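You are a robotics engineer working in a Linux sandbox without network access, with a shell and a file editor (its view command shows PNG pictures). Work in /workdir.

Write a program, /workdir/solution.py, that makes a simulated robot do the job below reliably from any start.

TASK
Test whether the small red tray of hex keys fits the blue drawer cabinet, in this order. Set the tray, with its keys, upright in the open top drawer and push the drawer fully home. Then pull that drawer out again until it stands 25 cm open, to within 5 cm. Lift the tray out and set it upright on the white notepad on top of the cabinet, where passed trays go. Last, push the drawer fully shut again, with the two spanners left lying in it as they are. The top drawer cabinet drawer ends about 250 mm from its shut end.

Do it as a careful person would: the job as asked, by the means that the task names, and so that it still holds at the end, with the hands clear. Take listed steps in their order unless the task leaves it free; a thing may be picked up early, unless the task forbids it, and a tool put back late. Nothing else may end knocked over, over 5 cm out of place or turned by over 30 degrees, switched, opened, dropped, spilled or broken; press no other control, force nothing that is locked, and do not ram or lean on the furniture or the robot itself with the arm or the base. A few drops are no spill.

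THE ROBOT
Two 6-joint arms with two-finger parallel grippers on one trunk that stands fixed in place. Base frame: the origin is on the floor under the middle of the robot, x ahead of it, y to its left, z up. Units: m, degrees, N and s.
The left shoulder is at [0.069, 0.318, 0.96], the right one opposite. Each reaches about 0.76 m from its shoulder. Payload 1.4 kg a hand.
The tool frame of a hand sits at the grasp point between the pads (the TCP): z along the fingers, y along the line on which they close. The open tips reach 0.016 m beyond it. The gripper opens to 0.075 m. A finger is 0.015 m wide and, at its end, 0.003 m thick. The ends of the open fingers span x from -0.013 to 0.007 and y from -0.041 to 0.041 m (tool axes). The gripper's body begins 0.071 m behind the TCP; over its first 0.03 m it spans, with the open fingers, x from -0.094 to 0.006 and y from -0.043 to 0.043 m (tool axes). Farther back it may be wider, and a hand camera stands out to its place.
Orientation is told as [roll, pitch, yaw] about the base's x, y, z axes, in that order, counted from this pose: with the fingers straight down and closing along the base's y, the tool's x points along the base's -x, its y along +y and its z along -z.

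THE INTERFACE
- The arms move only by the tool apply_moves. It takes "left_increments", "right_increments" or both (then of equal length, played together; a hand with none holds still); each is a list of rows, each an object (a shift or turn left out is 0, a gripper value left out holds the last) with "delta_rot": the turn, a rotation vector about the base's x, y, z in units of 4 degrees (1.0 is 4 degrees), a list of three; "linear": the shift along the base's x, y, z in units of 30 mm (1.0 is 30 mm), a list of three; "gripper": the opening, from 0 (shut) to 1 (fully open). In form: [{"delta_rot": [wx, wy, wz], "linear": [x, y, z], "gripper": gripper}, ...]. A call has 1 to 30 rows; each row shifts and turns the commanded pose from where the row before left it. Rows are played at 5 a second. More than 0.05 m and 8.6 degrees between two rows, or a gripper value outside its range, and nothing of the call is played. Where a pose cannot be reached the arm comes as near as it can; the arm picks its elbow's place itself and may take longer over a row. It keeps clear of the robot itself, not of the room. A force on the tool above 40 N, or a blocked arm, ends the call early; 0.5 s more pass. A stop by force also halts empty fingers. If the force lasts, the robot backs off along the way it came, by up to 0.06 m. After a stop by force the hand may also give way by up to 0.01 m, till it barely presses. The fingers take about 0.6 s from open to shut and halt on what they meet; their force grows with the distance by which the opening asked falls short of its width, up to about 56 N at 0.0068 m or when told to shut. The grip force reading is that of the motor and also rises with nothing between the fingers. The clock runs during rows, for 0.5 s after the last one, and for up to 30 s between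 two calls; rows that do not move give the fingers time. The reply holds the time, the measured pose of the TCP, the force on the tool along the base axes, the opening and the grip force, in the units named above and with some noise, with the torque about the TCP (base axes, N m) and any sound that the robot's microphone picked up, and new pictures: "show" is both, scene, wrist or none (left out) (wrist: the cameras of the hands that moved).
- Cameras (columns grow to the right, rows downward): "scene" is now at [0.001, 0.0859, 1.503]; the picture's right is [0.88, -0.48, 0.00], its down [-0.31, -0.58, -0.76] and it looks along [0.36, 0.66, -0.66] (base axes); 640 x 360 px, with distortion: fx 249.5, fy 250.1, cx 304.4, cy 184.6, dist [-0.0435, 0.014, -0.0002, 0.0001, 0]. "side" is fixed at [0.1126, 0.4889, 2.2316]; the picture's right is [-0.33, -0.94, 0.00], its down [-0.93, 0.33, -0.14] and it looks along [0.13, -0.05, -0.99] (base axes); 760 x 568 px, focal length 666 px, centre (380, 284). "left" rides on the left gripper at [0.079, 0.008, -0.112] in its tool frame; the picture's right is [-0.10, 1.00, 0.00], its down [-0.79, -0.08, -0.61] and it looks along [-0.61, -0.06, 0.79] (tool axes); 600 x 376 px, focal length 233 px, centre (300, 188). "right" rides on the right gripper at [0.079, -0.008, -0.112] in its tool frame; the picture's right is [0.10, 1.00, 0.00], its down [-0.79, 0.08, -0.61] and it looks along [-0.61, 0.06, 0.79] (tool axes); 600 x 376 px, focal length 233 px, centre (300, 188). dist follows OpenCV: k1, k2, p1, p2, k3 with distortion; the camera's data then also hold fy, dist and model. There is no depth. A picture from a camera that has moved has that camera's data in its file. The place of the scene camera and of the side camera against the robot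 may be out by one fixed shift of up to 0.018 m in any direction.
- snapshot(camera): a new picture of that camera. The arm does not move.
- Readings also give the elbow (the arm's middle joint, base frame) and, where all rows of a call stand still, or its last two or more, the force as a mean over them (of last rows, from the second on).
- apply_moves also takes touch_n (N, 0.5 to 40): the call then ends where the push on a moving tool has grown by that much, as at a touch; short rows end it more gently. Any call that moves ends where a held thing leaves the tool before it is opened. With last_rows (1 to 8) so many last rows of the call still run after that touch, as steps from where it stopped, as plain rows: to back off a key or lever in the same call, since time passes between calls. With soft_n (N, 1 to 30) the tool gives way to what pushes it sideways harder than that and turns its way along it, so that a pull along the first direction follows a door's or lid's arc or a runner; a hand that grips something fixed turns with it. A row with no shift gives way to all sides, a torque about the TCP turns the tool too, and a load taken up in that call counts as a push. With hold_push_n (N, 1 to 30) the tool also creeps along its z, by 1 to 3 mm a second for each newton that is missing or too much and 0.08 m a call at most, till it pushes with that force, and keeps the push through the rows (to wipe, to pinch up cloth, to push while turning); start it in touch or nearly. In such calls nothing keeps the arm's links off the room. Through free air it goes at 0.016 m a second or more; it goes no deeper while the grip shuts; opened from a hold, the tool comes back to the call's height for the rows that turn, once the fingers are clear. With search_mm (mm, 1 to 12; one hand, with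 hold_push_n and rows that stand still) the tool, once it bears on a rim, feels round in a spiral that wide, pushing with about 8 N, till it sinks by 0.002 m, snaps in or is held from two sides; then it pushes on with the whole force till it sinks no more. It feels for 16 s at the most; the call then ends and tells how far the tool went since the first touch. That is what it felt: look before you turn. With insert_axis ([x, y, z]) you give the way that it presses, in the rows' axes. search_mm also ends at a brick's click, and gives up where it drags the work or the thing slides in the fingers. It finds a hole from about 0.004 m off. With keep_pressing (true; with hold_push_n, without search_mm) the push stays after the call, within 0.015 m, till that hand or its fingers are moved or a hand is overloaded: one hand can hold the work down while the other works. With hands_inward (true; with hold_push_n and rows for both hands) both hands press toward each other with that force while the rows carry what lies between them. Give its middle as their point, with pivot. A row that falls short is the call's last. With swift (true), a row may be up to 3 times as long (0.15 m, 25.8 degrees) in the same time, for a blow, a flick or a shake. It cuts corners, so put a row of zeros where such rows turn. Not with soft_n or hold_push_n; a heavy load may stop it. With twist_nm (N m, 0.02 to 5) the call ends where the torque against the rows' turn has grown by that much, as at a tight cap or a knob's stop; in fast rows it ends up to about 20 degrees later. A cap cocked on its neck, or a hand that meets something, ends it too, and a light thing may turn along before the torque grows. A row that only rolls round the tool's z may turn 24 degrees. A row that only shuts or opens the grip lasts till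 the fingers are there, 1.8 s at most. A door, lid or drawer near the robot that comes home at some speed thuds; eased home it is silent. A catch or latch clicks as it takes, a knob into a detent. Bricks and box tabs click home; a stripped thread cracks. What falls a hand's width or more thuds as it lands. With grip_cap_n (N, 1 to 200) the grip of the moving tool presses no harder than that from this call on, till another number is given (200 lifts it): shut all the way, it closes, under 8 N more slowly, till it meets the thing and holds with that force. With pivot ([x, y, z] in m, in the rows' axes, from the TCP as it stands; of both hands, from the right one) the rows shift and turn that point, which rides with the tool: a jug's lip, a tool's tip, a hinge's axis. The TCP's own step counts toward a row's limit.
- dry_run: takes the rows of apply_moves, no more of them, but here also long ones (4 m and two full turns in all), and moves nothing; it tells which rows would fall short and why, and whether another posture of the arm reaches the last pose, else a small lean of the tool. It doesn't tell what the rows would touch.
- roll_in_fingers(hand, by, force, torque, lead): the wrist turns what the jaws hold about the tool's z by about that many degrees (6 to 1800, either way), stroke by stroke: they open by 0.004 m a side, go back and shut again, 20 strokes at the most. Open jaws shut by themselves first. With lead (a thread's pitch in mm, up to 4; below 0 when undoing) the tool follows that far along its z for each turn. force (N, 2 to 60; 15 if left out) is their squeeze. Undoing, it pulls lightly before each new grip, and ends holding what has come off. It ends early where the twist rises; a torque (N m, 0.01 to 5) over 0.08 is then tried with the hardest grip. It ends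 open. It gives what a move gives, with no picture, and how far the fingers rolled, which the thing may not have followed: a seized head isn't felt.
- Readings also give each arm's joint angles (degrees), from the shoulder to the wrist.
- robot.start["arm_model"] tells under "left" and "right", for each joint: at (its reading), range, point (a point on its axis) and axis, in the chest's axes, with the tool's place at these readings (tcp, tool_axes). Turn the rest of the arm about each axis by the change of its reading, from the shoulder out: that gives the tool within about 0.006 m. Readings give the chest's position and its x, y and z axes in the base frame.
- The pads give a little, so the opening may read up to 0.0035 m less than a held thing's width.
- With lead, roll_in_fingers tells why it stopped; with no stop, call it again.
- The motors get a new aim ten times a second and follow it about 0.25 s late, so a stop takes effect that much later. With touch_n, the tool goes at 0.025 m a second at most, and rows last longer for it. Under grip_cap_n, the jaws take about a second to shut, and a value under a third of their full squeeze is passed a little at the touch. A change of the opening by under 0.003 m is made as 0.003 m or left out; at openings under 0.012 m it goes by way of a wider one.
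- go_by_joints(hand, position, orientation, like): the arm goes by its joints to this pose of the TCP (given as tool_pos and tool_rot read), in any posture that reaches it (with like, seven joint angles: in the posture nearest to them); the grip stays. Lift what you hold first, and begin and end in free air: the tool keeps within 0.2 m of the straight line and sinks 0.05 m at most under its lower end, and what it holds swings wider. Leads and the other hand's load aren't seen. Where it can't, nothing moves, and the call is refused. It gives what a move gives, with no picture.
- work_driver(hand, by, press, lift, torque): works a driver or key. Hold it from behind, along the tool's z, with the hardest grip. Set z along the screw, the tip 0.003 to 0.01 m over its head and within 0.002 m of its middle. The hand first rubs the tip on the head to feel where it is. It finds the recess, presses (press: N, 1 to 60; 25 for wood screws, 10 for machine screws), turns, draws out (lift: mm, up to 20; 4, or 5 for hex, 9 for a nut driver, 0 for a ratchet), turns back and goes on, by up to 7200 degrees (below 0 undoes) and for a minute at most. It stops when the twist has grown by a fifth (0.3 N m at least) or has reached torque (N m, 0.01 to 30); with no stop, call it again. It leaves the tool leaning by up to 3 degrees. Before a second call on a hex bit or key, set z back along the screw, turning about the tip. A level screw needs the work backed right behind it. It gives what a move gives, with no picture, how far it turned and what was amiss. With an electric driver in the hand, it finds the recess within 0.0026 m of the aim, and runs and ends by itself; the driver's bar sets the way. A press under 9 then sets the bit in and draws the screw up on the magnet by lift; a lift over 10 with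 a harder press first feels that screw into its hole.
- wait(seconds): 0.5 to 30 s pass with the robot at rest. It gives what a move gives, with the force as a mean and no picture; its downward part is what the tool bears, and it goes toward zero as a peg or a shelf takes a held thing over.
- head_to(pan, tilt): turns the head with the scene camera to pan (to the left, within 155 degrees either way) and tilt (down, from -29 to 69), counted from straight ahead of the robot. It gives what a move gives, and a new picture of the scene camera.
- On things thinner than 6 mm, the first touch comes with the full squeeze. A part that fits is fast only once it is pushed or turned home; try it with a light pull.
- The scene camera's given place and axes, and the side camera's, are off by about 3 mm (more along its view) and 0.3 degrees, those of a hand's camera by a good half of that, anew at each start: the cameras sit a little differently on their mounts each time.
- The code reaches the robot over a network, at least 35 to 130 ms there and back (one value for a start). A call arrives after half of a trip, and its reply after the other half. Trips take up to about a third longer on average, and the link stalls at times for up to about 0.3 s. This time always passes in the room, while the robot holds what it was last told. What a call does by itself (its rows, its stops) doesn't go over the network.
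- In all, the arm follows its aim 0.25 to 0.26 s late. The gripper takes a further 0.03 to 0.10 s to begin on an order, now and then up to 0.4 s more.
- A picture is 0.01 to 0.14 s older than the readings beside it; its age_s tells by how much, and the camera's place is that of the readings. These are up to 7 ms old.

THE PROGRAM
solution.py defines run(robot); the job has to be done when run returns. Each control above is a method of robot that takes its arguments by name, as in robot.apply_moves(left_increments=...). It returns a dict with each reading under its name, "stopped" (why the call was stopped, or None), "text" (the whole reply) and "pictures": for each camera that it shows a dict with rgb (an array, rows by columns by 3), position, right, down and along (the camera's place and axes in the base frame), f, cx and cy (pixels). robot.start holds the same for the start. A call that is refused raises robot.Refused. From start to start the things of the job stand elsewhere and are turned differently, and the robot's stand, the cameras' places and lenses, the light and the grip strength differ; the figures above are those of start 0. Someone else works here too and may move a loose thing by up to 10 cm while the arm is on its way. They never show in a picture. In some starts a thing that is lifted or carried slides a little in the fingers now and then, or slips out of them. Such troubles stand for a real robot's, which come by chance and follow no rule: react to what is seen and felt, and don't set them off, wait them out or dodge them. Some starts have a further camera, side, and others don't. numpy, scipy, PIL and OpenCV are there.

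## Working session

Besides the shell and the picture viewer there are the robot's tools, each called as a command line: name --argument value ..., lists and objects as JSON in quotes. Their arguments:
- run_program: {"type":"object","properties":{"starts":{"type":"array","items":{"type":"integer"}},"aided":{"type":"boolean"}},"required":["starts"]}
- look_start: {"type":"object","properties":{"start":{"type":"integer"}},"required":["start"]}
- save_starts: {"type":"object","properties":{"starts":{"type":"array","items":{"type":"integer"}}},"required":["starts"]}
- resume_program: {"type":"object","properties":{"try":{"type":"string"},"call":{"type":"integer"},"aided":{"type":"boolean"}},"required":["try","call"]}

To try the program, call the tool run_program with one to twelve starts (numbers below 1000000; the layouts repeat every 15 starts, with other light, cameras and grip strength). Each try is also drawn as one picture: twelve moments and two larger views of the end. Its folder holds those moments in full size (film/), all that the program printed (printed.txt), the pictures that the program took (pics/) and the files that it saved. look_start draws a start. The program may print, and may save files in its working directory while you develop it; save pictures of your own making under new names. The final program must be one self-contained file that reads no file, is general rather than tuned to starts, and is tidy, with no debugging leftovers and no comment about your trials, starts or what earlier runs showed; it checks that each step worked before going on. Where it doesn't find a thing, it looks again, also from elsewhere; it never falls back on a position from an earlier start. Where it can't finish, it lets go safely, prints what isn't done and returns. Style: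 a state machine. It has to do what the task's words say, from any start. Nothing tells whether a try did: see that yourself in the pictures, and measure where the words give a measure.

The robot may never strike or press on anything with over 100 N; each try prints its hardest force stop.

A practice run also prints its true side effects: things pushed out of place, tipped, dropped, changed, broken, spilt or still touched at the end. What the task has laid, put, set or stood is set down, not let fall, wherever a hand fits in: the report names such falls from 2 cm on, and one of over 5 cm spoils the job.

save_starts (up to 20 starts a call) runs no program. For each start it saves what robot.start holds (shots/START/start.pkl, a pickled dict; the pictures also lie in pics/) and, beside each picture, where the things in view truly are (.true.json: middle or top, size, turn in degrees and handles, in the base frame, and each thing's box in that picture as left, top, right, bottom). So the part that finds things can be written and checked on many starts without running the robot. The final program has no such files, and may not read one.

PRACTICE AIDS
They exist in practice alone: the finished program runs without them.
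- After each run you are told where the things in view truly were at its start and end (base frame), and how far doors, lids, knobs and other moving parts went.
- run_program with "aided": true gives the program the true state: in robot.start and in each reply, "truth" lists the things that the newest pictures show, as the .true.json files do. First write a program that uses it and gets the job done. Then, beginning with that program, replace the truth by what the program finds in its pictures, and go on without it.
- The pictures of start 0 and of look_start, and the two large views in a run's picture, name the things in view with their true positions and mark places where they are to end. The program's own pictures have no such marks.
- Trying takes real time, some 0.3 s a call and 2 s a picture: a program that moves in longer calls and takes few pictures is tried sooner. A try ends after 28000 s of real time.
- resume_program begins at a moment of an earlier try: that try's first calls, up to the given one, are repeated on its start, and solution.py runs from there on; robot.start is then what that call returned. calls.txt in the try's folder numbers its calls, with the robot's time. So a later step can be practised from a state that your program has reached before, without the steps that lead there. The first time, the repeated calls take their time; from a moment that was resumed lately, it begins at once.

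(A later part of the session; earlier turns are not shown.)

```bash
cd /workdir; cat src/c_see.py dev/e2.py dev/e3.py dev/ov.py dev/fit1.py dev/common.py
```

```text
# ---------------------------------------------------------------------------------------------
# Seeing: the things are coloured boxes whose outlines are fitted to the pictures
# ---------------------------------------------------------------------------------------------
class View:
    """One picture, its colour maps and its camera."""

    def __init__(self, picture):
        self.pose = frame(picture["position"], Rotation.from_matrix(
            np.column_stack([picture["right"], picture["down"], picture["along"]])).as_matrix())
        self.focal = np.array([picture["f"], picture.get("fy", picture["f"])])
        self.centre = np.array([picture["cx"], picture["cy"]]) - 0.5
        self.dist = np.array(picture["dist"] if picture.get("dist") is not None else np.zeros(5), float)
        rgb = picture["rgb"].astype(np.float32)
        self.size = np.array(rgb.shape[1::-1])
        rgb /= np.median((rgb + 8) / (rgb.mean(2, keepdims=True) + 8), axis=(0, 1))
        r, g, b = rgb.transpose(2, 0, 1)
        self.maps = {"red": np.maximum(r - g, 0), "blue": np.maximum(b - r, 0), "white": rgb.min(2)}
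        r, g, b = cv2.GaussianBlur(rgb, (0, 0), 0.8).transpose(2, 0, 1)
        self.light = (r + g + b) / 3
        self.masks = {"red": (r - np.maximum(g, b)) / (r + g + 30) > 0.16,
                      "blue": (b - r) / (b + r + 30) > 0.18}
        self.hidden = np.zeros(self.light.shape, np.uint8)

    def bend(self, xy):
        k1, k2, p1, p2, k3 = self.dist
        x, y = xy[..., 0], xy[..., 1]
        r2 = np.minimum(x * x + y * y, 4.0)
        g = 1 + r2 * (k1 + r2 * (k2 + r2 * k3))
        return np.stack([x * g + 2 * p1 * x * y + p2 * (r2 + 2 * x * x),
                         y * g + p1 * (r2 + 2 * y * y) + 2 * p2 * x * y], -1)

    def project(self, points, pose=None):
        pose = self.pose if pose is None else pose
        local = (points - pose[:3, 3]) @ pose[:3, :3]
        return self.bend(local[..., :2] / np.maximum(local[..., 2:], 1e-3)) * self.focal + self.centre

    def rays(self, pixels):
        seen = (pixels - self.centre) / self.focal
        xy = seen
        for _ in range(8):
            xy = xy + seen - self.bend(xy)
        return unit(np.concatenate([xy, np.ones_like(xy[..., :1])], -1) @ self.pose[:3, :3].T)

    def on_level(self, pixels, z):
        rays = self.rays(np.asarray(pixels, float))
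        return place_of(self.pose) + rays * (z - self.pose[2, 3]) / np.minimum(rays[..., 2:], -1e-3)

    def sample(self, image, pixels, order=1):
        return ndimage.map_coordinates(image, [pixels[..., 1], pixels[..., 0]], order=order, output=np.float32)

    def shows(self, pixels):
        inside = ((pixels > 2) & (pixels < self.size - 3)).all(-1)
        return inside & (self.sample(self.hidden, pixels, 0) == 0)

    def hide(self, points, margin):
        """Marks the convex shape of these points as covered by the robot."""
        local = (points - self.pose[:3, 3]) @ self.pose[:3, :3]
        points = points[local[:, 2] > 0.01]
        if len(points) >= 3:
            hull = cv2.convexHull(np.clip(self.project(points), -5000, 5000).astype(np.int32))
            cv2.fillConvexPoly(self.hidden, hull, 1)
            cv2.polylines(self.hidden, [hull], True, 1, 2 * margin)


def first_hit(boxes, origin, rays):
    distances = np.array([box.hit(origin, rays) for box in boxes])
    colours = np.array([box.colour or "" for box in boxes])[distances.argmin(0)]
    nearest = distances.min(0)
    return nearest, np.where(np.isfinite(nearest), colours, "")


def outline(view, boxes, colours):
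    """Visible points where one of the colours borders on something else.

    Gives the points, the parts that they belong to, their colours and the outward normals in the picture."""
    origin, points, tangents, parts = place_of(view.pose), [], [], []
    for box in boxes:
        size = box.high - box.low
        if box.colour is None:
            continue
        for axis, a, b in itertools.product(range(3), (0, 1), (0, 1)):
            count = max(2, int(size[axis] / (0.003 if box.colour in ("red", "white") else 0.008)))
            f = np.zeros((count, 3))
            f[:, axis], f[:, (axis + 1) % 3], f[:, (axis + 2) % 3] = (np.arange(count) + 0.5) / count, a, b
            points.append(apply(box.pose, box.low + f * size))
            tangents.append(np.tile(box.pose[:3, axis], (count, 1)))
            parts += [box.part] * count
    points, tangents, parts = np.vstack(points), np.vstack(tangents), np.array(parts)
    keep = (points[:, 2] > FRONT_Z[0]) & view.shows(view.project(points))
    points, tangents, parts = points[keep], tangents[keep], parts[keep]
    rays = unit(points - origin)
    across = unit(np.cross(rays, tangents))
    (depth_a, side_a), (depth_b, side_b), (_, far_a), (_, far_b) = (
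        first_hit(boxes, origin, rays + s * across) for s in (3e-4, -3e-4, 2 / view.focal[0], -2 / view.focal[0]))
    usable = np.abs(np.minimum(depth_a, depth_b) - np.linalg.norm(points - origin, axis=1)) < 0.003
    usable &= (side_a != side_b) & (side_a == far_a) & (side_b == far_b)
    colour = np.full(len(points), "", "U5")
    for name in reversed(colours):
        colour[usable & ((side_a == name) | (side_b == name))] = name
    normals = unit(view.project(points + 1e-4 * across) - view.project(points))
    normals *= np.where(side_b == colour, 1, -1)[:, None]
    keep = colour != ""
    return points[keep], parts[keep], colour[keep], normals[keep]


def find_edges(view, pixels, colours, normals, reach):
    """Where each colour really ends along its normal, within reach pixels; NaN where it does not."""
    steps = np.arange(-reach - 2, reach + 2.01, 0.25 if reach < 6 else 0.5)
    lines = pixels[:, None] + steps[:, None] * normals[:, None]
    levels = np.zeros(lines.shape[:2], np.float32)
    for name in set(colours):
        levels[colours == name] = view.sample(view.maps[name], lines[colours == name])
    spacing = steps[1] - steps[0]
    fall = -ndimage.gaussian_filter1d(levels, 0.8 / spacing, axis=1, order=1) / spacing
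    best = (fall * np.exp(-0.5 * (steps / reach) ** 2)).argmax(1)
    rows = np.arange(len(best))
    found = lines[rows, best]
    good = (fall[rows, best] > np.where(colours == "white", 12, 3.5)) & view.shows(found) & (np.abs(steps[best]) <= reach)
    return np.where(good[:, None], found, np.nan)


import pickle
class TArm(Kinematics):
    def __init__(s,robot,side):
        super().__init__(robot.start,side);s.r=robot;s.side=side;s.last=robot.start;s.aim=s.meas();s.g=1.0;s.log=[]
    def meas(s):
        return frame(s.last[s.side+'_tool_pos'],Rotation.from_euler('xyz',s.last[s.side+'_tool_rot'],degrees=True).as_matrix()@FINGERS_DOWN)
    def rep(s,tag):
        m=s.meas();L=s.last;k=s.side+'_'
        print(f"{tag:10s} t={L['clock']:.1f} pos",np.round(place_of(m),4),'err',np.round((place_of(m)-place_of(s.aim))*1000,1),'dq',np.round(s.inverse(m)[0]-s.inverse(s.aim)[0],1),'F',L.get(k+'mean force',L[k+'contact_force']),'gap',L[k+'finger_gap'],L[k+'grip_force'],'q',np.round(s.inverse(m)[0]).astype(int))
        ex=[l for l in L['text'].split('\n') if not l.startswith(('left_','right_','chest','head','clock','right joints','left joints','stops so'))]
        if ex: print('   TEXT',ex)
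    def play(s,poses,g=None,hold=1,tag='',**kw):
        if g is not None: s.g=g
        P=np.concatenate([s.aim[None],poses])
        rows=[{'linear':(d/.03).tolist(),'delta_rot':(w/4).tolist(),'gripper':s.g} for d,w in zip(np.diff(place_of(P),axis=0),rotation_between(P[:-1],P[1:]))]+[{'gripper':s.g}]*hold
        for i in range(0,len(rows),30):
            s.last=s.r.apply_moves(**{s.side+'_increments':rows[i:i+30]},**kw)
            if s.last['stopped']: break
        s.aim=P[-1]
        s.rep(tag)
        if 'now the measured' in s.last['text']: s.aim=s.meas()
        s.log.append((tag,s.aim,{k:v for k,v in s.last.items() if k!='pictures'}))
    def line(s,T,step=0.025,**kw):
        n=max(1,int(np.ceil(max(np.linalg.norm(place_of(T)-place_of(s.aim))/step,np.linalg.norm(rotation_between(s.aim,T))/6))))
        P=blend(s.aim,T,np.arange(1,n+1)/n);assert kw.pop('force',0) or s.ease(P).min()>0,s.ease(P)
        s.play(P,**kw)
    def route(s,T,boxes):
        q0=s.inverse(s.aim)[0];q1=s.inverse(T)[0];gap=s.g*MAX_GAP
        need=min(0.03,s.clearance(np.array([q0,q1]),boxes,gap).min()-0.003)
        def vias(T,q):
            c=[shifted(T,UP*h-b*T[:3,2]) for h,b in((.06,0),(.12,0),(.12,.06),(.18,.05),(0,.06))]
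            return [q]+[s.inverse(t)[0] for t in c if s.ease(t)>0.004]
        best=None
        for a in vias(s.aim,q0):
            for b in vias(T,q1):
                for up in(0,20,40):
                    W=np.array([q0,a,(a+b)/2-[0,up,0,0,0,0],b,q1]);cost=np.abs(np.diff(W,axis=0)).max(1).sum()
                    if best and cost>=best[0]: continue
                    Q=np.vstack([np.linspace(x,y,int(np.abs(x-y).max()/3.5)+2)[1:] for x,y in zip(W,W[1:]) if np.abs(x-y).max()>1e-6])
                    if s.clearance(Q,boxes,gap).min()>=need: best=(cost,Q)
        return None if best is None else s.forward(best[1])
    def snap(s,name,cam=None):
        r=s.r.snapshot(camera=cam or s.side)
        pickle.dump({'pic':list(r['pictures'].values())[0],'last':{k:v for k,v in s.last.items() if k!='pictures'},'aim':s.aim,'side':s.side,'truth':r.get('truth'),'start':{k:v for k,v in s.r.start.items() if k!='pictures'}},open(name+'.pkl','wb'))
        return r
def world(robot):
    T={t['name']:t for t in robot.start['truth']}
    ins=T['top drawer cabinet drawer inside']; dr=T['top drawer cabinet drawer']
    C=flat(*dr['handles'][0][:2],0,ins['yaw'])@frame([0,dr['now']+.032,0])
    tr=T['hex key tray'];pd=T['notepad']
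    return C,flat(*tr['centre'][:2],TOP_Z,tr['yaw']),flat(*pd['centre'][:2],TOP_Z,pd['yaw'])
def setup(robot):
    C,tray,pad=world(robot)
    arms={k:TArm(robot,k) for k in('left','right')}
    side=min(arms,key=lambda k:np.linalg.norm(arms[k].base-place_of(tray)));a=arms[side];l=arms['left' if side=='right' else 'right']
    for x in (a,l):
        x.line(shifted(x.aim,UP*.105),tag='up')
    return C,tray,pad,a,l
def park(x,boxes,sw):
    x.play(x.route(x.forward(np.array([sw,-45,115,70,0,0.])),boxes),tag='park')
def run(robot):
    C,tray,pad,a,l=setup(robot)
    boxes=cabinet_boxes(C,.25)+TRUNK+[slab(tray,TRAY),slab(pad,PAD)]+[Box(C,[.35,-.15,0],[1.5,.5,.93]),Box(C,[.42,.25,0],[1.5,.5,1.05])]
    sg=1 if l.side=='left' else -1
    park(l,boxes,sg*40);park(a,boxes,-sg*50)
    d=apply(C,[[0,.1,.95]])[0]-[0,0,1.49]
    robot.head_to(pan=float(bearing(d)),tilt=float(np.degrees(np.arctan2(-d[2],np.hypot(*d[:2])))))
    a.snap('s0','scene')
    y=yaw_of(C);L=[]
    rad=lambda p:bearing(p-a.base)
    tp=place_of(tray);pp=place_of(pad);e=unit((pp-a.base)*[1,1,0])
    for off,hd,ln in(([.06,-.02,.08],90,45),([.058,0,.045],90,40),([.09,0,.08],180,45),([.06,0,.045],180,50),([.06,-.04,.09],135,30),([.06,-.04,.07],120,55)):
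        L.append(frame(apply(tray,[off])[0],hand_axes(y+hd,ln)))
    for r,h,ln in((.55,.12,50),(.6,.07,52)):
        L.append(frame(a.base*[1,1,0]+r*e+[0,0,.96+h],hand_axes(rad(pp),ln)))
    for ro in(90,-90): L.append(frame(a.base*[1,1,0]+.62*e+[0,0,1.02],hand_axes(rad(pp),62,ro)))
    for p,hd,ln,ro in(([.12,-.09,1.0],180,50,0),([.11,-.09,.92],180,50,0),([.15,-.12,.95],150,10,0),([0,-.33,.907],120,88,90),([0,-.33,.907],120,88,-90),([0.1,-.32,.907],125,85,-90),([0.1,-.32,.907],125,85,90)):
        L.append(C@frame(p,hand_axes(hd,ln,ro)))
    for i,T in enumerate(L):
        if a.ease(T)<0.006 or a.clearance(a.inverse(T)[0],boxes)<0.012: print(i,'skip',a.ease(T),a.clearance(a.inverse(T)[0],boxes));continue
        P=a.route(T,boxes)
        if P is None: print(i,'no route');continue
        a.play(P,tag=f'p{i}',hold=3);a.snap(f'w{i:02d}')
    pickle.dump(a.log,open('log.pkl','wb'))
import sys,pickle,glob
src=''.join(open(f'/workdir/src/{f}').read() for f in ('a_geom.py','b_kin.py','c_see.py'))+open('/workdir/dev/e2.py').read()
exec(src)
class Rb: pass
def loadw(f):
    d=pickle.load(open(f,'rb'));r=Rb();r.start=d['start'];C,tray,pad=world(r)
    return d,C,tray,pad
def draw(view,rgb,boxes,gamma=.7):
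    im=(255*(rgb[...,::-1]/255.)**gamma).astype(np.uint8).copy()
    P,parts,col,N=outline(view,boxes,['red','white','blue'])
    for p,c in zip(view.project(P),col):
        cv2.circle(im,tuple(np.round(p).astype(int)),0,{'red':(0,255,0),'white':(255,0,255),'blue':(0,255,255)}[c],1)
    im[(cv2.morphologyEx(view.hidden,cv2.MORPH_GRADIENT,np.ones((2,2),np.uint8))>0)]=(255,128,0)
    return im
def montage(ims,cols,out):
    h=max(i.shape[0] for i in ims);w=max(i.shape[1] for i in ims);M=np.zeros(((len(ims)+cols-1)//cols*h,cols*w,3),np.uint8)
    for k,i in enumerate(ims): M[k//cols*h:k//cols*h+i.shape[0],k%cols*w:k%cols*w+i.shape[1]]=i
    cv2.imwrite(out,M)
def meas(L,side): return frame(L[side+'_tool_pos'],Rotation.from_euler('xyz',L[side+'_tool_rot'],degrees=True).as_matrix()@FINGERS_DOWN)
if __name__=='__main__':
    ims=[]
    for f in sorted(glob.glob(sys.argv[1]+'/w*.pkl'))[:15]:
        d,C,tray,pad=loadw(f);v=View(d['pic'])
        T=meas(d['last'],d['side']);g=d['last'][d['side']+'_finger_gap']
        for s in(1,-1): v.hide(apply(T,finger_points(g,s)),3)
        v.hide(apply(T,PALM_POINTS),3)
        im=draw(v,d['pic']['rgb'],cabinet_boxes(C,.25)+[slab(tray,TRAY,'red','tray'),slab(pad,PAD,'white','pad')])
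        cv2.putText(im,f[-7:-4],(3,14),0,.5,(0,255,0));ims.append(im)
    montage(ims,3,'/workdir/dev/z.png')
exec(open('/workdir/dev/ov.py').read().split("if __name__")[0])
from scipy.optimize import least_squares
np.set_printoptions(precision=1,suppress=True,linewidth=200)
def padboxes(pad): return [Box(pad,[-.0525,-.074,0],[.0525,.052,.008],'white','pad'),Box(pad,[-.0525,.052,0],[.0525,.074,.008],'red','pad')]
def coarse(v,boxes,R=40):
    P,parts,col,N=outline(v,boxes,['red','white','blue']);px=v.project(P)
    sx,sy=grid(np.arange(-R,R+1,2),np.arange(-R,R+1,2));S=np.c_[sx,sy];sc=np.zeros(len(S))
    for c in set(col):
        m=cv2.GaussianBlur(v.maps[c],(0,0),3);gy,gx=np.gradient(m);k=col==c
        Q=px[k][::2,None]+S[None]
        f=-(v.sample(gx,Q,0)*N[k][::2,:1]+v.sample(gy,Q,0)*N[k][::2,1:])
        sc+=np.clip(f/(10 if c=='white' else 3),-.5,1).sum(0)
    return S[sc.argmax()]
def fitw(f):
    d,C,tray,pad=loadw(f);v=View(d['pic']);T=meas(d['last'],d['side']);g=d['last'][d['side']+'_finger_gap']
    for s in(1,-1): v.hide(apply(T,finger_points(g,s)),3)
    v.hide(apply(T,PALM_POINTS),3)
    boxes=cabinet_boxes(C,.25)+[slab(tray,TRAY,'red','tray')]+padboxes(pad)
    p0=v.pose.copy();mount=invert(T)@p0
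    pose=lambda x:frame(place_of(T)+x[:3],Rotation.from_rotvec(x[3:]).as_matrix()@T[:3,:3])@mount
    S=coarse(v,boxes);piv=place_of(p0)
    w=p0[:3,:3]@[S[1]/233,-S[0]/233,0]
    x=np.r_[np.cross(w,place_of(T)-piv),w];pr=np.array([.01]*3+[.06]*3)
    for L in(14,10,7,5,3,3,2):
        v.pose=pose(x);P,parts,col,N=outline(v,boxes,['red','white','blue']);Q=find_edges(v,v.project(P),col,N,L);ok=np.isfinite(Q[:,0])
        wt=np.where(parts[ok]=='tray',.3,1)
        r=least_squares(lambda x:np.r_[wt*dot(v.project(P[ok],pose(x))-Q[ok],N[ok])/max(.5,L/4),x/pr],x,loss='cauchy',x_scale=pr);x=r.x
    v.pose=pose(x);res=dot(v.project(P[ok])-Q[ok],N[ok])
    return d,v,boxes,T,v.pose@invert(mount),x,(abs(res)<1).sum()/len(P)
if __name__=='__main__':
  out=[]
  for run in sys.argv[1:]:
    ims=[]
    for f in sorted(glob.glob(run+'/w*.pkl')):
        d,v,boxes,T,Tt,x,inl=fitw(f);k=Kinematics(d['start'],d['side'])
        q=k.inverse(T)[0];dq=k.inverse(Tt)[0]-q
        print(f[-14:-4],'in %.2f'%inl,'dp',x[:3]*1000,'dw',np.degrees(x[3:]),'q',q.round(),'dq',dq,'lag',q-k.inverse(d['aim'])[0])
        out.append((run,f,T,Tt,inl,d['side'],d['aim']))
        ims.append(draw(v,d['pic']['rgb'],boxes))
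    if run==sys.argv[1]: montage(ims[:15],3,'/workdir/dev/z.png')
  pickle.dump(out,open('/workdir/dev/fits.pkl','wb'))
import pickle,json,glob,numpy as np,cv2
def truth(s):
    T={}
    for f in glob.glob(f'/workdir/shots/{s}/pics/*.true.json'):
        for t in json.load(open(f))['things']: T[t['name']]=t
    return T
def load(s): return pickle.load(open(f'/workdir/shots/{s}/start.pkl','rb'))
def cabframe(T):
    ins=T['top drawer cabinet drawer inside']; dr=T['top drawer cabinet drawer']
    a=np.radians(ins['yaw']); u=np.array([np.cos(a),np.sin(a),0]); v=np.array([-np.sin(a),np.cos(a),0])
    o=np.array(dr['handles'][0])*[1,1,0]+v*dr['now']
    return o,np.c_[u,v,[0,0,1]]
def proj(p,X):
    d=np.asarray(X,float)-p['position']
    z=d@p['along']; x=d@p['right']/z; y=d@p['down']/z
    k=p.get('dist')
    if k is not None:
        r2=x*x+y*y; g=1+k[0]*r2+k[1]*r2*r2+k[4]*r2**3
        x,y=x*g+2*k[2]*x*y+k[3]*(r2+2*x*x), y*g+k[2]*(r2+2*y*y)+2*k[3]*x*y
    return np.stack([p['f']*x+p['cx'],p.get('fy',p['f'])*y+p['cy']],-1)
def rect(p,o,R,z,ur,vr,res):
    U,V=np.meshgrid(np.arange(ur[0],ur[1],res),np.arange(vr[1],vr[0],-res))
    X=o+np.stack([U,V,np.full_like(U,z)],-1)@R.T
    m=proj(p,X).astype(np.float32)
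    return cv2.remap(p['rgb'],m[...,0]-.5,m[...,1]-.5,cv2.INTER_CUBIC)
```

View /workdir/start0/pics/000_scene.png

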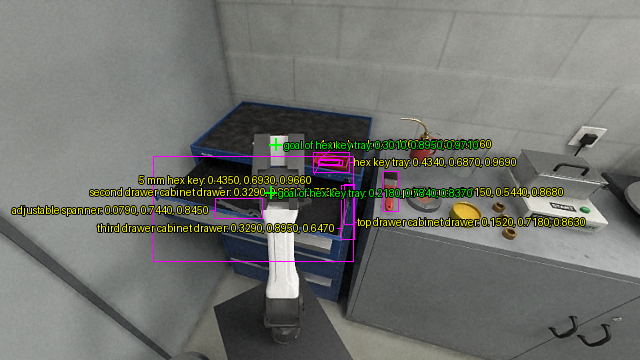

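View /workdir/dev/z.png

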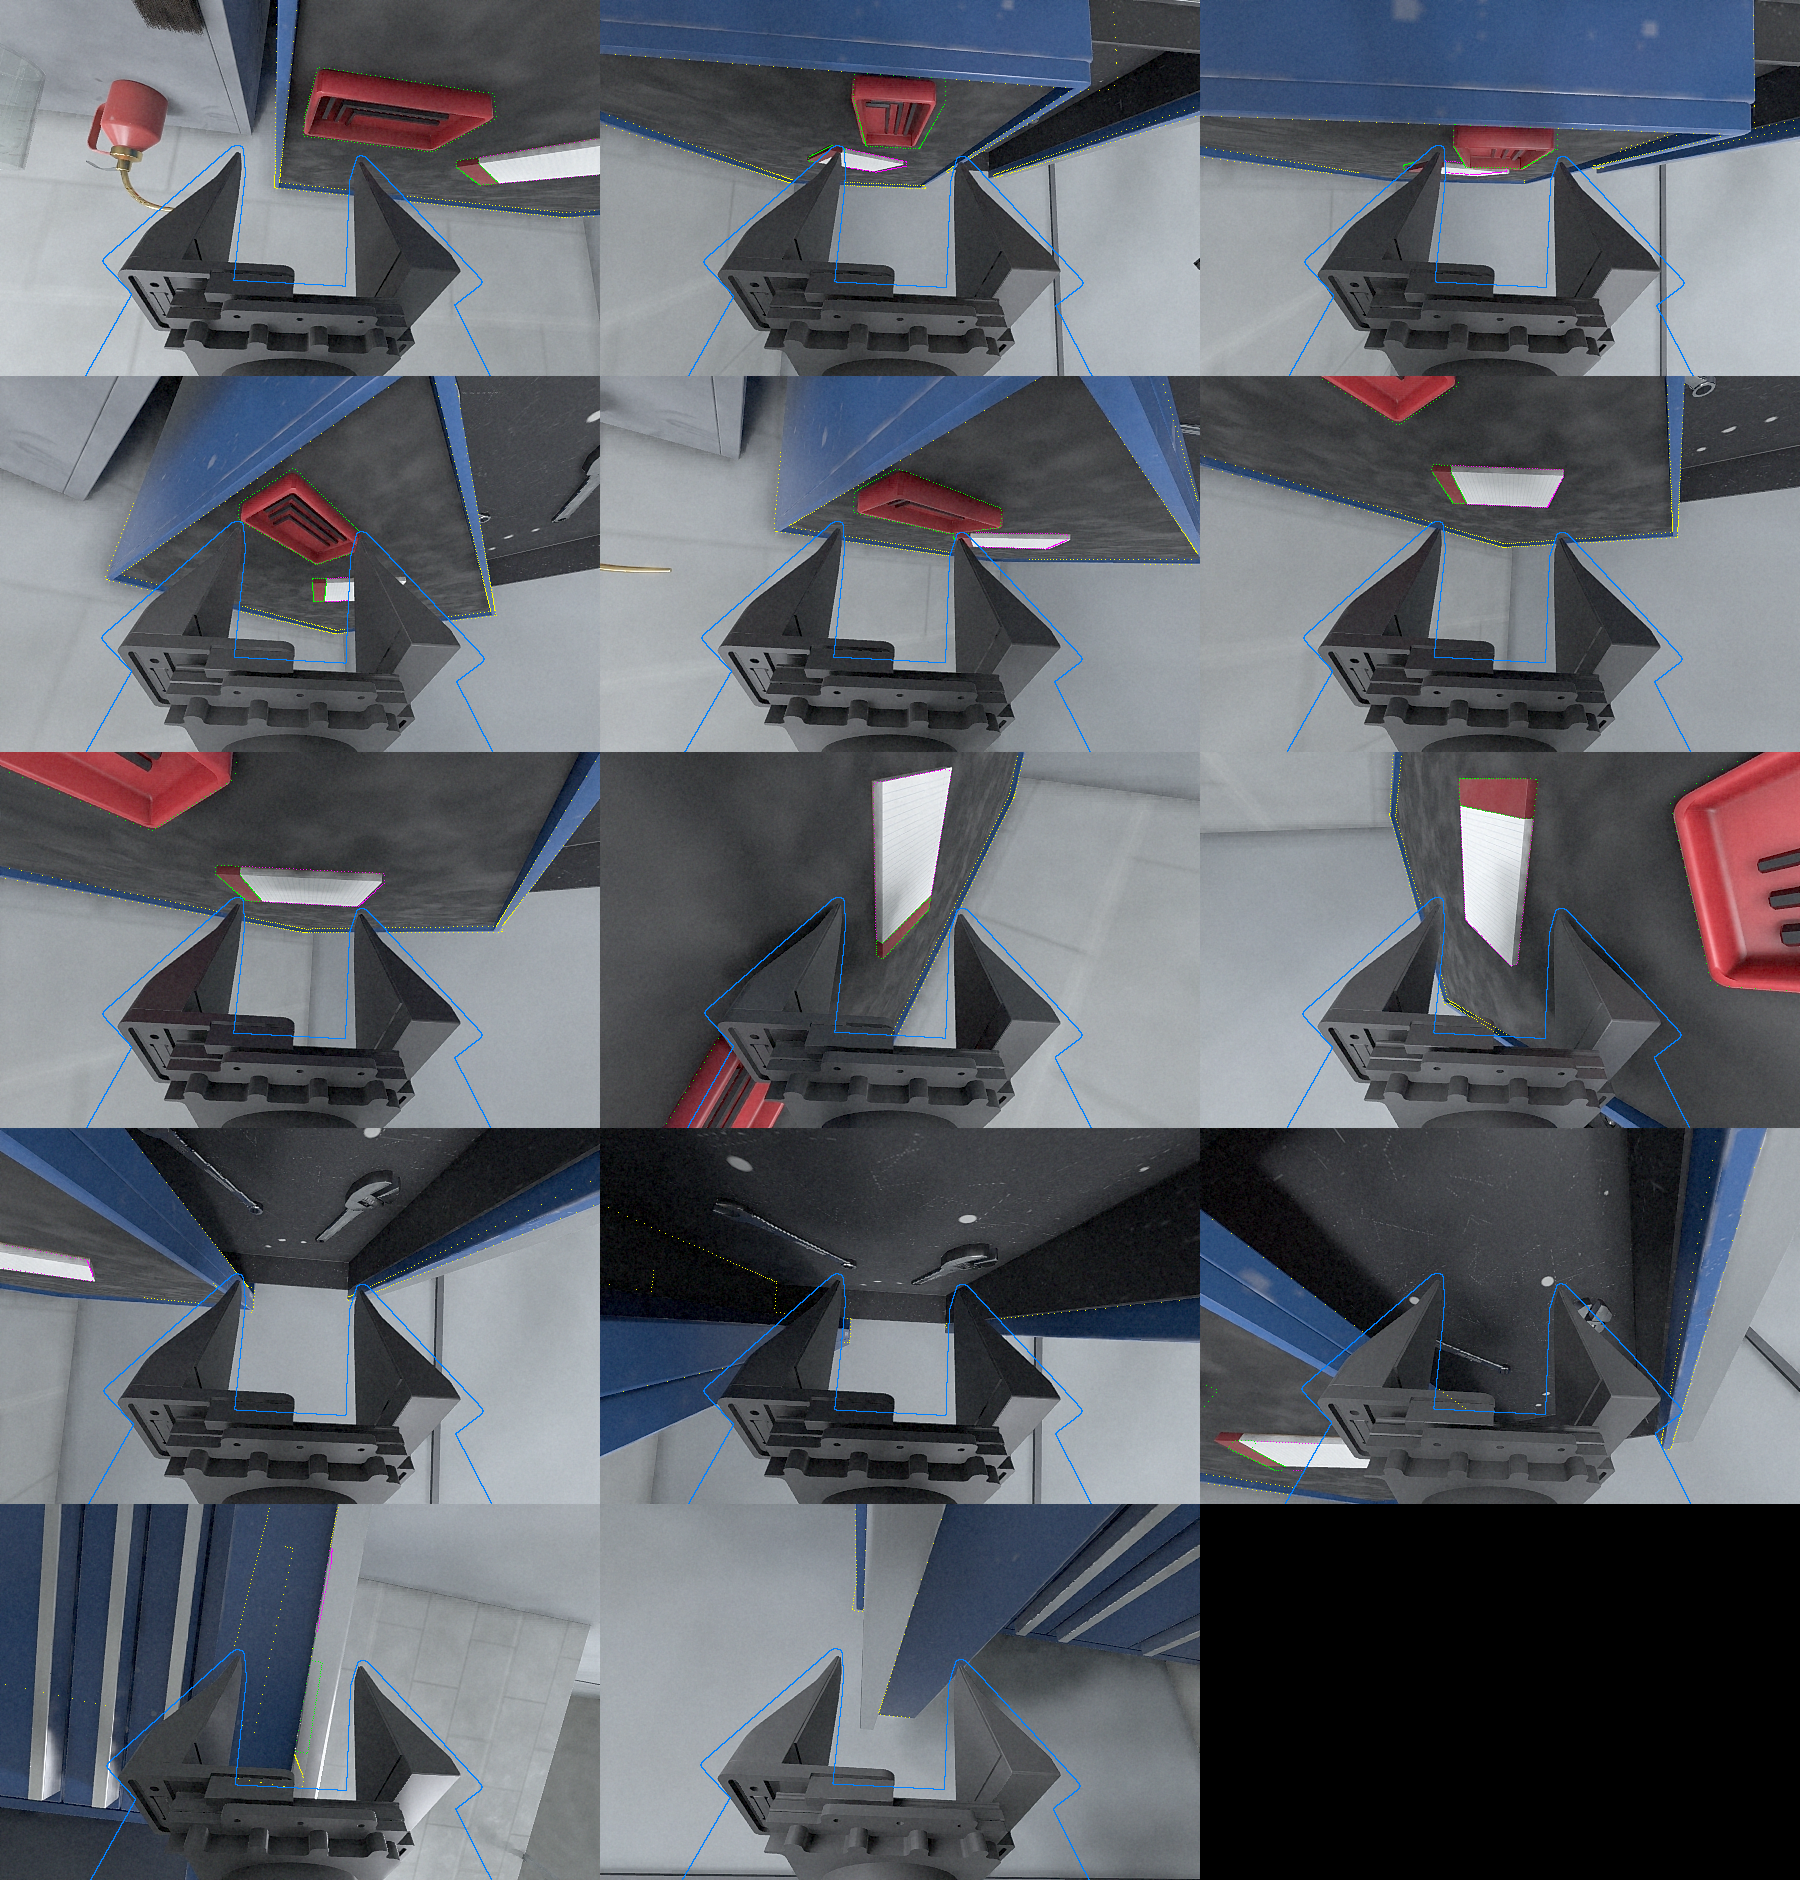

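```bash
cd /workdir; cat dev/reach.py dev/summ2.py; python dev/summ2.py 2>&1 | head -50; ls runs/005_start1 runs/005_start1/*/; cat shots/1/pics/*scene.true.json | head -120; nproc
```

```text
import sys; sys.path.insert(0,'dev')
from common import *; from kin import *; from explib import tool
np.set_printoptions(precision=3,suppress=True,linewidth=200)
for s in [0,1,2,3,4,5,6,7,8,9,10,11,12,14]:
    T=truth(s);o,C=cabframe(T);yaw=T['top drawer cabinet drawer inside']['yaw']
    k=Kin('left' if s==0 else 'right')
    tr=np.array(T['hex key tray']['centre']);tr[2]=0.976
    pd=np.array(T['notepad']['centre']);pd[2]=0.986
    out=f'{s:2d} trayD {np.linalg.norm((tr-k.base)[:2]):.3f} '
    for name,off,hd in(('A0',[0,0],180),('A2',[.025,0],180),('A4',[.045,0],180),('C',[.058,-0.0],90),('A-',[-.025,0],0)):
        res=[]
        for th in (0,20,30,40,50):
            q,sl=k.ik(tr+C[:,:2]@off,tool(yaw+hd,th));q2,sl2=k.ik(tr+C[:,:2]@off+[0,0,.04],tool(yaw+hd,th))
            res.append(f'{sl*1000:.0f}'+('!' if min(k.margin(q),k.margin(q2))<2 else ''))
        out+=f'| {name} '+' '.join(res)
    print(out)
    d=(pd-k.base)[:2];D=np.linalg.norm(d);hd=np.degrees(np.arctan2(d[1],d[0]));e=np.r_[d/D,0]
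    print('      padD %.3f'%D,'rel yaw',(T['notepad']['yaw']-hd)%180,'slack with 45mm end grip',[int(1000*k.ik(pd-0.05*e,tool(hd,th))[1]) for th in(30,40,45,50,55,60)])
import pickle,json,glob,sys,os,numpy as np
def truth(s):
    T={}
    for f in glob.glob(f'shots/{s}/pics/*.true.json'):
        for t in json.load(open(f))['things']: T[t['name']]=t
    return T
if __name__=='__main__':
  for s in sorted(int(x) for x in os.listdir('shots')):
    if not os.path.exists(f'shots/{s}/start.pkl'): continue
    d=pickle.load(open(f'shots/{s}/start.pkl','rb'))
    T=truth(s)
    ins=T['top drawer cabinet drawer inside']; dr=T['top drawer cabinet drawer']
    a=np.radians(ins['yaw']); u=np.array([np.cos(a),np.sin(a)]); v=np.array([-np.sin(a),np.cos(a)])
    o=np.array(dr['handles'][0][:2])+v*dr['now']
    loc=lambda p:(np.round([(np.array(p[:2])-o)@u,(np.array(p[:2])-o)@v],3)).tolist()
    print(s,list(d['pictures'])[3:],'yaw',ins['yaw'],'now',dr['now'],'tray',loc(T['hex key tray']['centre']),T['hex key tray']['yaw']-ins['yaw'],'pad',loc(T['notepad']['centre']),(T['notepad']['yaw']-ins['yaw'])%360,'adj',loc(T['adjustable spanner']['centre']),'sp',loc(T['spanner']['centre']) if 'spanner' in T else None,'Lsh',loc([0.06,0.3]),'Rsh',loc([.06,-.3]),'L',loc(d['left_tool_pos']),'R',loc(d['right_tool_pos']))
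0 ['side'] yaw -45.0 now 0.25 tray [0.221, 0.087] 0.0 pad [-0.021, 0.14] 314.0 adj [-0.071, -0.124] sp [-0.006, 0.048] Lsh [0.23, -0.452] Rsh [0.654, -0.876] L [0.09, -0.13] R [0.895, -0.638]
1 ['side'] yaw -135.0 now 0.25 tray [0.255, 0.168] 0.0 pad [0.038, 0.227] 325.0 adj [-0.07, -0.123] sp [-0.005, 0.048] Lsh [0.146, -0.676] Rsh [0.57, -0.251] L [-0.093, -0.436] R [0.395, -0.076]
2 ['side'] yaw -135.0 now 0.2499 tray [0.255, 0.133] 0.0 pad [0.029, 0.158] 236.0 adj [-0.069, -0.124] sp [-0.005, 0.048] Lsh [0.095, -0.676] Rsh [0.52, -0.252] L [-0.141, -0.437] R [0.311, -0.124]
3 ['side'] yaw -135.0 now 0.25 tray [0.197, 0.087] 0.0 pad [-0.023, 0.231] 309.0 adj [-0.07, -0.123] sp None Lsh [0.095, -0.726] Rsh [0.52, -0.302] L [-0.145, -0.485] R [0.546, -0.04]
4 ['side'] yaw -135.0 now 0.25 tray [0.255, 0.251] 0.0 pad [0.089, 0.275] 98.0 adj [-0.07, -0.123] sp [-0.005, 0.048] Lsh [0.146, -0.676] Rsh [0.57, -0.251] L [-0.095, -0.436] R [0.395, -0.08]
5 ['side'] yaw -135.0 now 0.25 tray [0.19, 0.087] 0.0 pad [-0.036, 0.145] 328.0 adj [-0.07, -0.123] sp [-0.005, 0.048] Lsh [0.146, -0.676] Rsh [0.57, -0.251] L [-0.092, -0.437] R [0.395, -0.077]
6 ['side'] yaw -135.0 now 0.25 tray [0.255, 0.137] 0.0 pad [-0.025, 0.229] 75.0 adj [-0.07, -0.123] sp None Lsh [0.095, -0.726] Rsh [0.52, -0.302] L [-0.145, -0.488] R [0.57, -0.045]
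7 ['side'] yaw -135.0 now 0.25 tray [0.255, 0.141] 0.0 pad [0.028, 0.128] 189.0 adj [-0.069, -0.124] sp None Lsh [0.146, -0.776] Rsh [0.57, -0.352] L [-0.092, -0.535] R [0.396, -0.177]
8 ['side'] yaw -135.0 now 0.25 tray [0.217, 0.087] 0.0 pad [0.09, 0.209] 93.0 adj [-0.07, -0.123] sp [-0.005, 0.048] Lsh [0.146, -0.676] Rsh [0.57, -0.251] L [-0.093, -0.436] R [0.397, -0.077]
9 ['side'] yaw -180.0 now 0.25 tray [0.255, 0.195] 360.0 pad [-0.024, 0.208] 331.0 adj [-0.07, -0.124] sp None Lsh [0.54, -0.906] Rsh [0.54, -0.306] L [0.203, -0.904] R [0.211, -0.385]
10 ['side'] yaw -135.0 now 0.25 tray [0.255, 0.154] 0.0 pad [0.166, 0.26] 92.0 adj [-0.07, -0.123] sp [-0.005, 0.048] Lsh [0.146, -0.676] Rsh [0.57, -0.251] L [-0.093, -0.437] R [0.394, -0.078]
11 ['side'] yaw -135.0 now 0.25 tray [0.255, 0.207] 0.0 pad [0.207, 0.348] 357.0 adj [-0.07, -0.123] sp [-0.005, 0.048] Lsh [0.146, -0.676] Rsh [0.57, -0.251] L [-0.094, -0.439] R [0.395, -0.079]
12 ['side'] yaw -135.0 now 0.25 tray [0.255, 0.166] 0.0 pad [0.087, 0.275] 31.0 adj [-0.07, -0.123] sp None Lsh [0.095, -0.726] Rsh [0.52, -0.302] L [-0.143, -0.488] R [0.579, -0.051]
14 ['side'] yaw -135.0 now 0.25 tray [0.255, 0.195] 0.0 pad [0.144, 0.349] 87.0 adj [-0.07, -0.123] sp [-0.005, 0.048] Lsh [0.146, -0.676] Rsh [0.57, -0.251] L [-0.093, -0.441] R [0.396, -0.08]
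15 ['side'] yaw -45.0 now 0.25 tray [0.221, 0.087] 0.0 pad [-0.021, 0.14] 314.0 adj [-0.071, -0.124] sp [-0.006, 0.048] Lsh [0.23, -0.452] Rsh [0.654, -0.876] L [0.09, -0.13] R [0.895, -0.638]
16 ['side'] yaw -135.0 now 0.25 tray [0.255, 0.168] 0.0 pad [0.038, 0.227] 325.0 adj [-0.07, -0.123] sp [-0.005, 0.048] Lsh [0.146, -0.676] Rsh [0.57, -0.251] L [-0.093, -0.436] R [0.395, -0.076]
17 ['side'] yaw -135.0 now 0.2498 tray [0.255, 0.133] 0.0 pad [0.029, 0.158] 236.0 adj [-0.069, -0.124] sp [-0.005, 0.048] Lsh [0.095, -0.676] Rsh [0.52, -0.252] L [-0.141, -0.436] R [0.311, -0.124]
18 ['side'] yaw -135.0 now 0.25 tray [0.197, 0.087] 0.0 pad [-0.023, 0.231] 309.0 adj [-0.07, -0.123] sp None Lsh [0.095, -0.726] Rsh [0.52, -0.302] L [-0.146, -0.485] R [0.547, -0.042]
19 ['side'] yaw -135.0 now 0.25 tray [0.255, 0.251] 0.0 pad [0.089, 0.275] 98.0 adj [-0.07, -0.123] sp [-0.005, 0.048] Lsh [0.146, -0.676] Rsh [0.57, -0.251] L [-0.095, -0.436] R [0.396, -0.078]
20 ['side'] yaw -135.0 now 0.25 tray [0.19, 0.087] 0.0 pad [-0.036, 0.145] 328.0 adj [-0.07, -0.123] sp [-0.005, 0.048] Lsh [0.146, -0.676] Rsh [0.57, -0.251] L [-0.093, -0.437] R [0.396, -0.077]
21 ['side'] yaw -135.0 now 0.25 tray [0.255, 0.137] 0.0 pad [-0.025, 0.229] 75.0 adj [-0.07, -0.123] sp None Lsh [0.095, -0.726] Rsh [0.52, -0.302] L [-0.145, -0.488] R [0.57, -0.045]
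22 ['side'] yaw -135.0 now 0.25 tray [0.255, 0.141] 0.0 pad [0.028, 0.128] 189.0 adj [-0.069, -0.124] sp None Lsh [0.146, -0.776] Rsh [0.57, -0.352] L [-0.095, -0.538] R [0.397, -0.177]
23 ['side'] yaw -135.0 now 0.25 tray [0.217, 0.087] 0.0 pad [0.09, 0.209] 93.0 adj [-0.07, -0.123] sp [-0.005, 0.048] Lsh [0.146, -0.676] Rsh [0.57, -0.251] L [-0.093, -0.436] R [0.397, -0.081]
24 ['side'] yaw -180.0 now 0.25 tray [0.255, 0.195] 360.0 pad [-0.024, 0.208] 331.0 adj [-0.07, -0.124] sp None Lsh [0.54, -0.906] Rsh [0.54, -0.306] L [0.202, -0.907] R [0.212, -0.385]
25 ['side'] yaw -135.0 now 0.25 tray [0.255, 0.154] 0.0 pad [0.166, 0.26] 92.0 adj [-0.07, -0.123] sp [-0.005, 0.048] Lsh [0.146, -0.676] Rsh [0.57, -0.251] L [-0.092, -0.437] R [0.393, -0.078]
26 ['side'] yaw -135.0 now 0.25 tray [0.255, 0.207] 0.0 pad [0.207, 0.348] 357.0 adj [-0.07, -0.123] sp [-0.005, 0.048] Lsh [0.146, -0.676] Rsh [0.57, -0.251] L [-0.092, -0.437] R [0.396, -0.077]
27 ['side'] yaw -135.0 now 0.25 tray [0.255, 0.166] 0.0 pad [0.087, 0.275] 31.0 adj [-0.07, -0.123] sp None Lsh [0.095, -0.726] Rsh [0.52, -0.302] L [-0.141, -0.486] R [0.58, -0.048]
29 ['side'] yaw -135.0 now 0.25 tray [0.255, 0.195] 0.0 pad [0.144, 0.349] 87.0 adj [-0.07, -0.123] sp [-0.005, 0.048] Lsh [0.146, -0.676] Rsh [0.57, -0.251] L [-0.089, -0.438] R [0.396, -0.077]
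runs/005_start1:
calls.txt
film
film.png
log.pkl
pics
printed.txt
s0.pkl
solution.py
w00.pkl
w02.pkl
w03.pkl
w04.pkl
w05.pkl
w06.pkl
w07.pkl
w08.pkl
w09.pkl
w10.pkl
w11.pkl
w12.pkl
w13.pkl
w14.pkl

runs/005_start1/film/:
00_0s.png
01_9s.png
02_14s.png
03_19s.png
04_34s.png
05_43s.png
06_59s.png
07_65s.png
08_78s.png
09_85s.png
10_100s.png
11_100s.png

runs/005_start1/pics/:
000_left.json
000_left.png
000_right.json
000_right.png
000_scene.json
000_scene.png
000_side.json
000_side.png
006_scene.json
006_scene.png
007_scene.json
007_scene.png
010_right.json
010_right.png
014_right.json
014_right.png
016_right.json
016_right.png
019_right.json
019_right.png
021_right.json
021_right.png
024_right.json
024_right.png
026_right.json
026_right.png
029_right.json
029_right.png
034_right.json
034_right.png
037_right.json
037_right.png
039_right.json
039_right.png
042_right.json
042_right.png
046_right.json
046_right.png
051_right.json
051_right.png
{"time_s": 0.0, "things": [{"name": "hex key tray", "centre": [0.579, -0.374, 0.969], "size": [0.12, 0.064, 0.018], "yaw": -135.0, "tilt": 0, "foot_top_z": [0.96, 0.978], "box": [299, 114, 350, 137]}, {"name": "top drawer cabinet drawer inside", "top": [0.643, -0.077, 0.837], "size": [0.6, 0.402], "yaw": -135.0}, {"name": "top drawer cabinet drawer", "centre": [0.577, -0.011, 0.863], "handles": [[0.464, 0.102, 0.912]], "moves": "slides", "axis": [-0.71, 0.71, 0.0], "now": 0.25, "shut_open": [0.0, 0.375], "box": [44, 130, 332, 293]}, {"name": "notepad", "centre": [0.774, -0.262, 0.964], "size": [0.105, 0.148, 0.008], "yaw": -170.0, "tilt": 0, "foot_top_z": [0.96, 0.968], "box": [226, 84, 289, 122]}, {"name": "paint brush", "centre": [0.403, -0.474, 0.868], "size": [0.22, 0.051, 0.017], "yaw": -45.0, "tilt": 0, "foot_top_z": [0.86, 0.877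], "handles": [[0.358, -0.428, 0.868]], "box": [380, 163, 401, 218]}, {"name": "blank flange", "centre": [0.304, -0.544, 0.871], "size": [0.12, 0.12, 0.022], "yaw": -135.0, "tilt": 0, "foot_top_z": [0.86, 0.882], "box": [410, 180, 436, 223]}, {"name": "6 mm hex key", "centre": [0.575, -0.373, 0.967], "size": [0.093, 0.035, 0.006], "yaw": -135.0, "tilt": 0, "foot_top_z": [0.964, 0.97]}, {"name": "5 mm hex key", "centre": [0.585, -0.375, 0.966], "size": [0.083, 0.029, 0.005], "yaw": -135.0, "tilt": 0, "foot_top_z": [0.964, 0.969], "box": [307, 125, 339, 131]}, {"name": "4 mm hex key", "centre": [0.595, -0.376, 0.966], "size": [0.072, 0.022, 0.004], "yaw": -135.0, "tilt": 0, "foot_top_z": [0.964, 0.968], "box": [308, 123, 337, 129]}, {"name": "adjustable spanner", "centre": [0.603, 0.062, 0.845], "size": [0.208, 0.056, 0.015], "yaw": -147.0, "tilt": 0, "foot_top_z": [0.837, 0.853], "handles": [[0.634, 0.082, 0.843]], "box": [141, 193, 203, 233]}, {"name": "grease tin", "centre": [0.177, -0.601, 0.877], "size": [0.09, 0.09, 0.035], "yaw": -135.0, "tilt": 0, "foot_top_z": [0.86, 0.895], "box": [499, 232, 515, 248]}, {"name": "spanner", "centre": [0.678, -0.105, 0.841], "size": [0.174, 0.03, 0.009], "yaw": -103.0, "tilt": 1, "foot_top_z": [0.835, 0.846], "handles": [[0.677, -0.106, 0.841]], "box": [192, 162, 254, 178]}, {"name": "bronze bush", "centre": [0.057, -0.665, 0.87], "size": [0.036, 0.036, 0.02], "yaw": -135.0, "tilt": 0, "foot_top_z": [0.86, 0.88], "box": [541, 250, 563, 269]}]}2
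```

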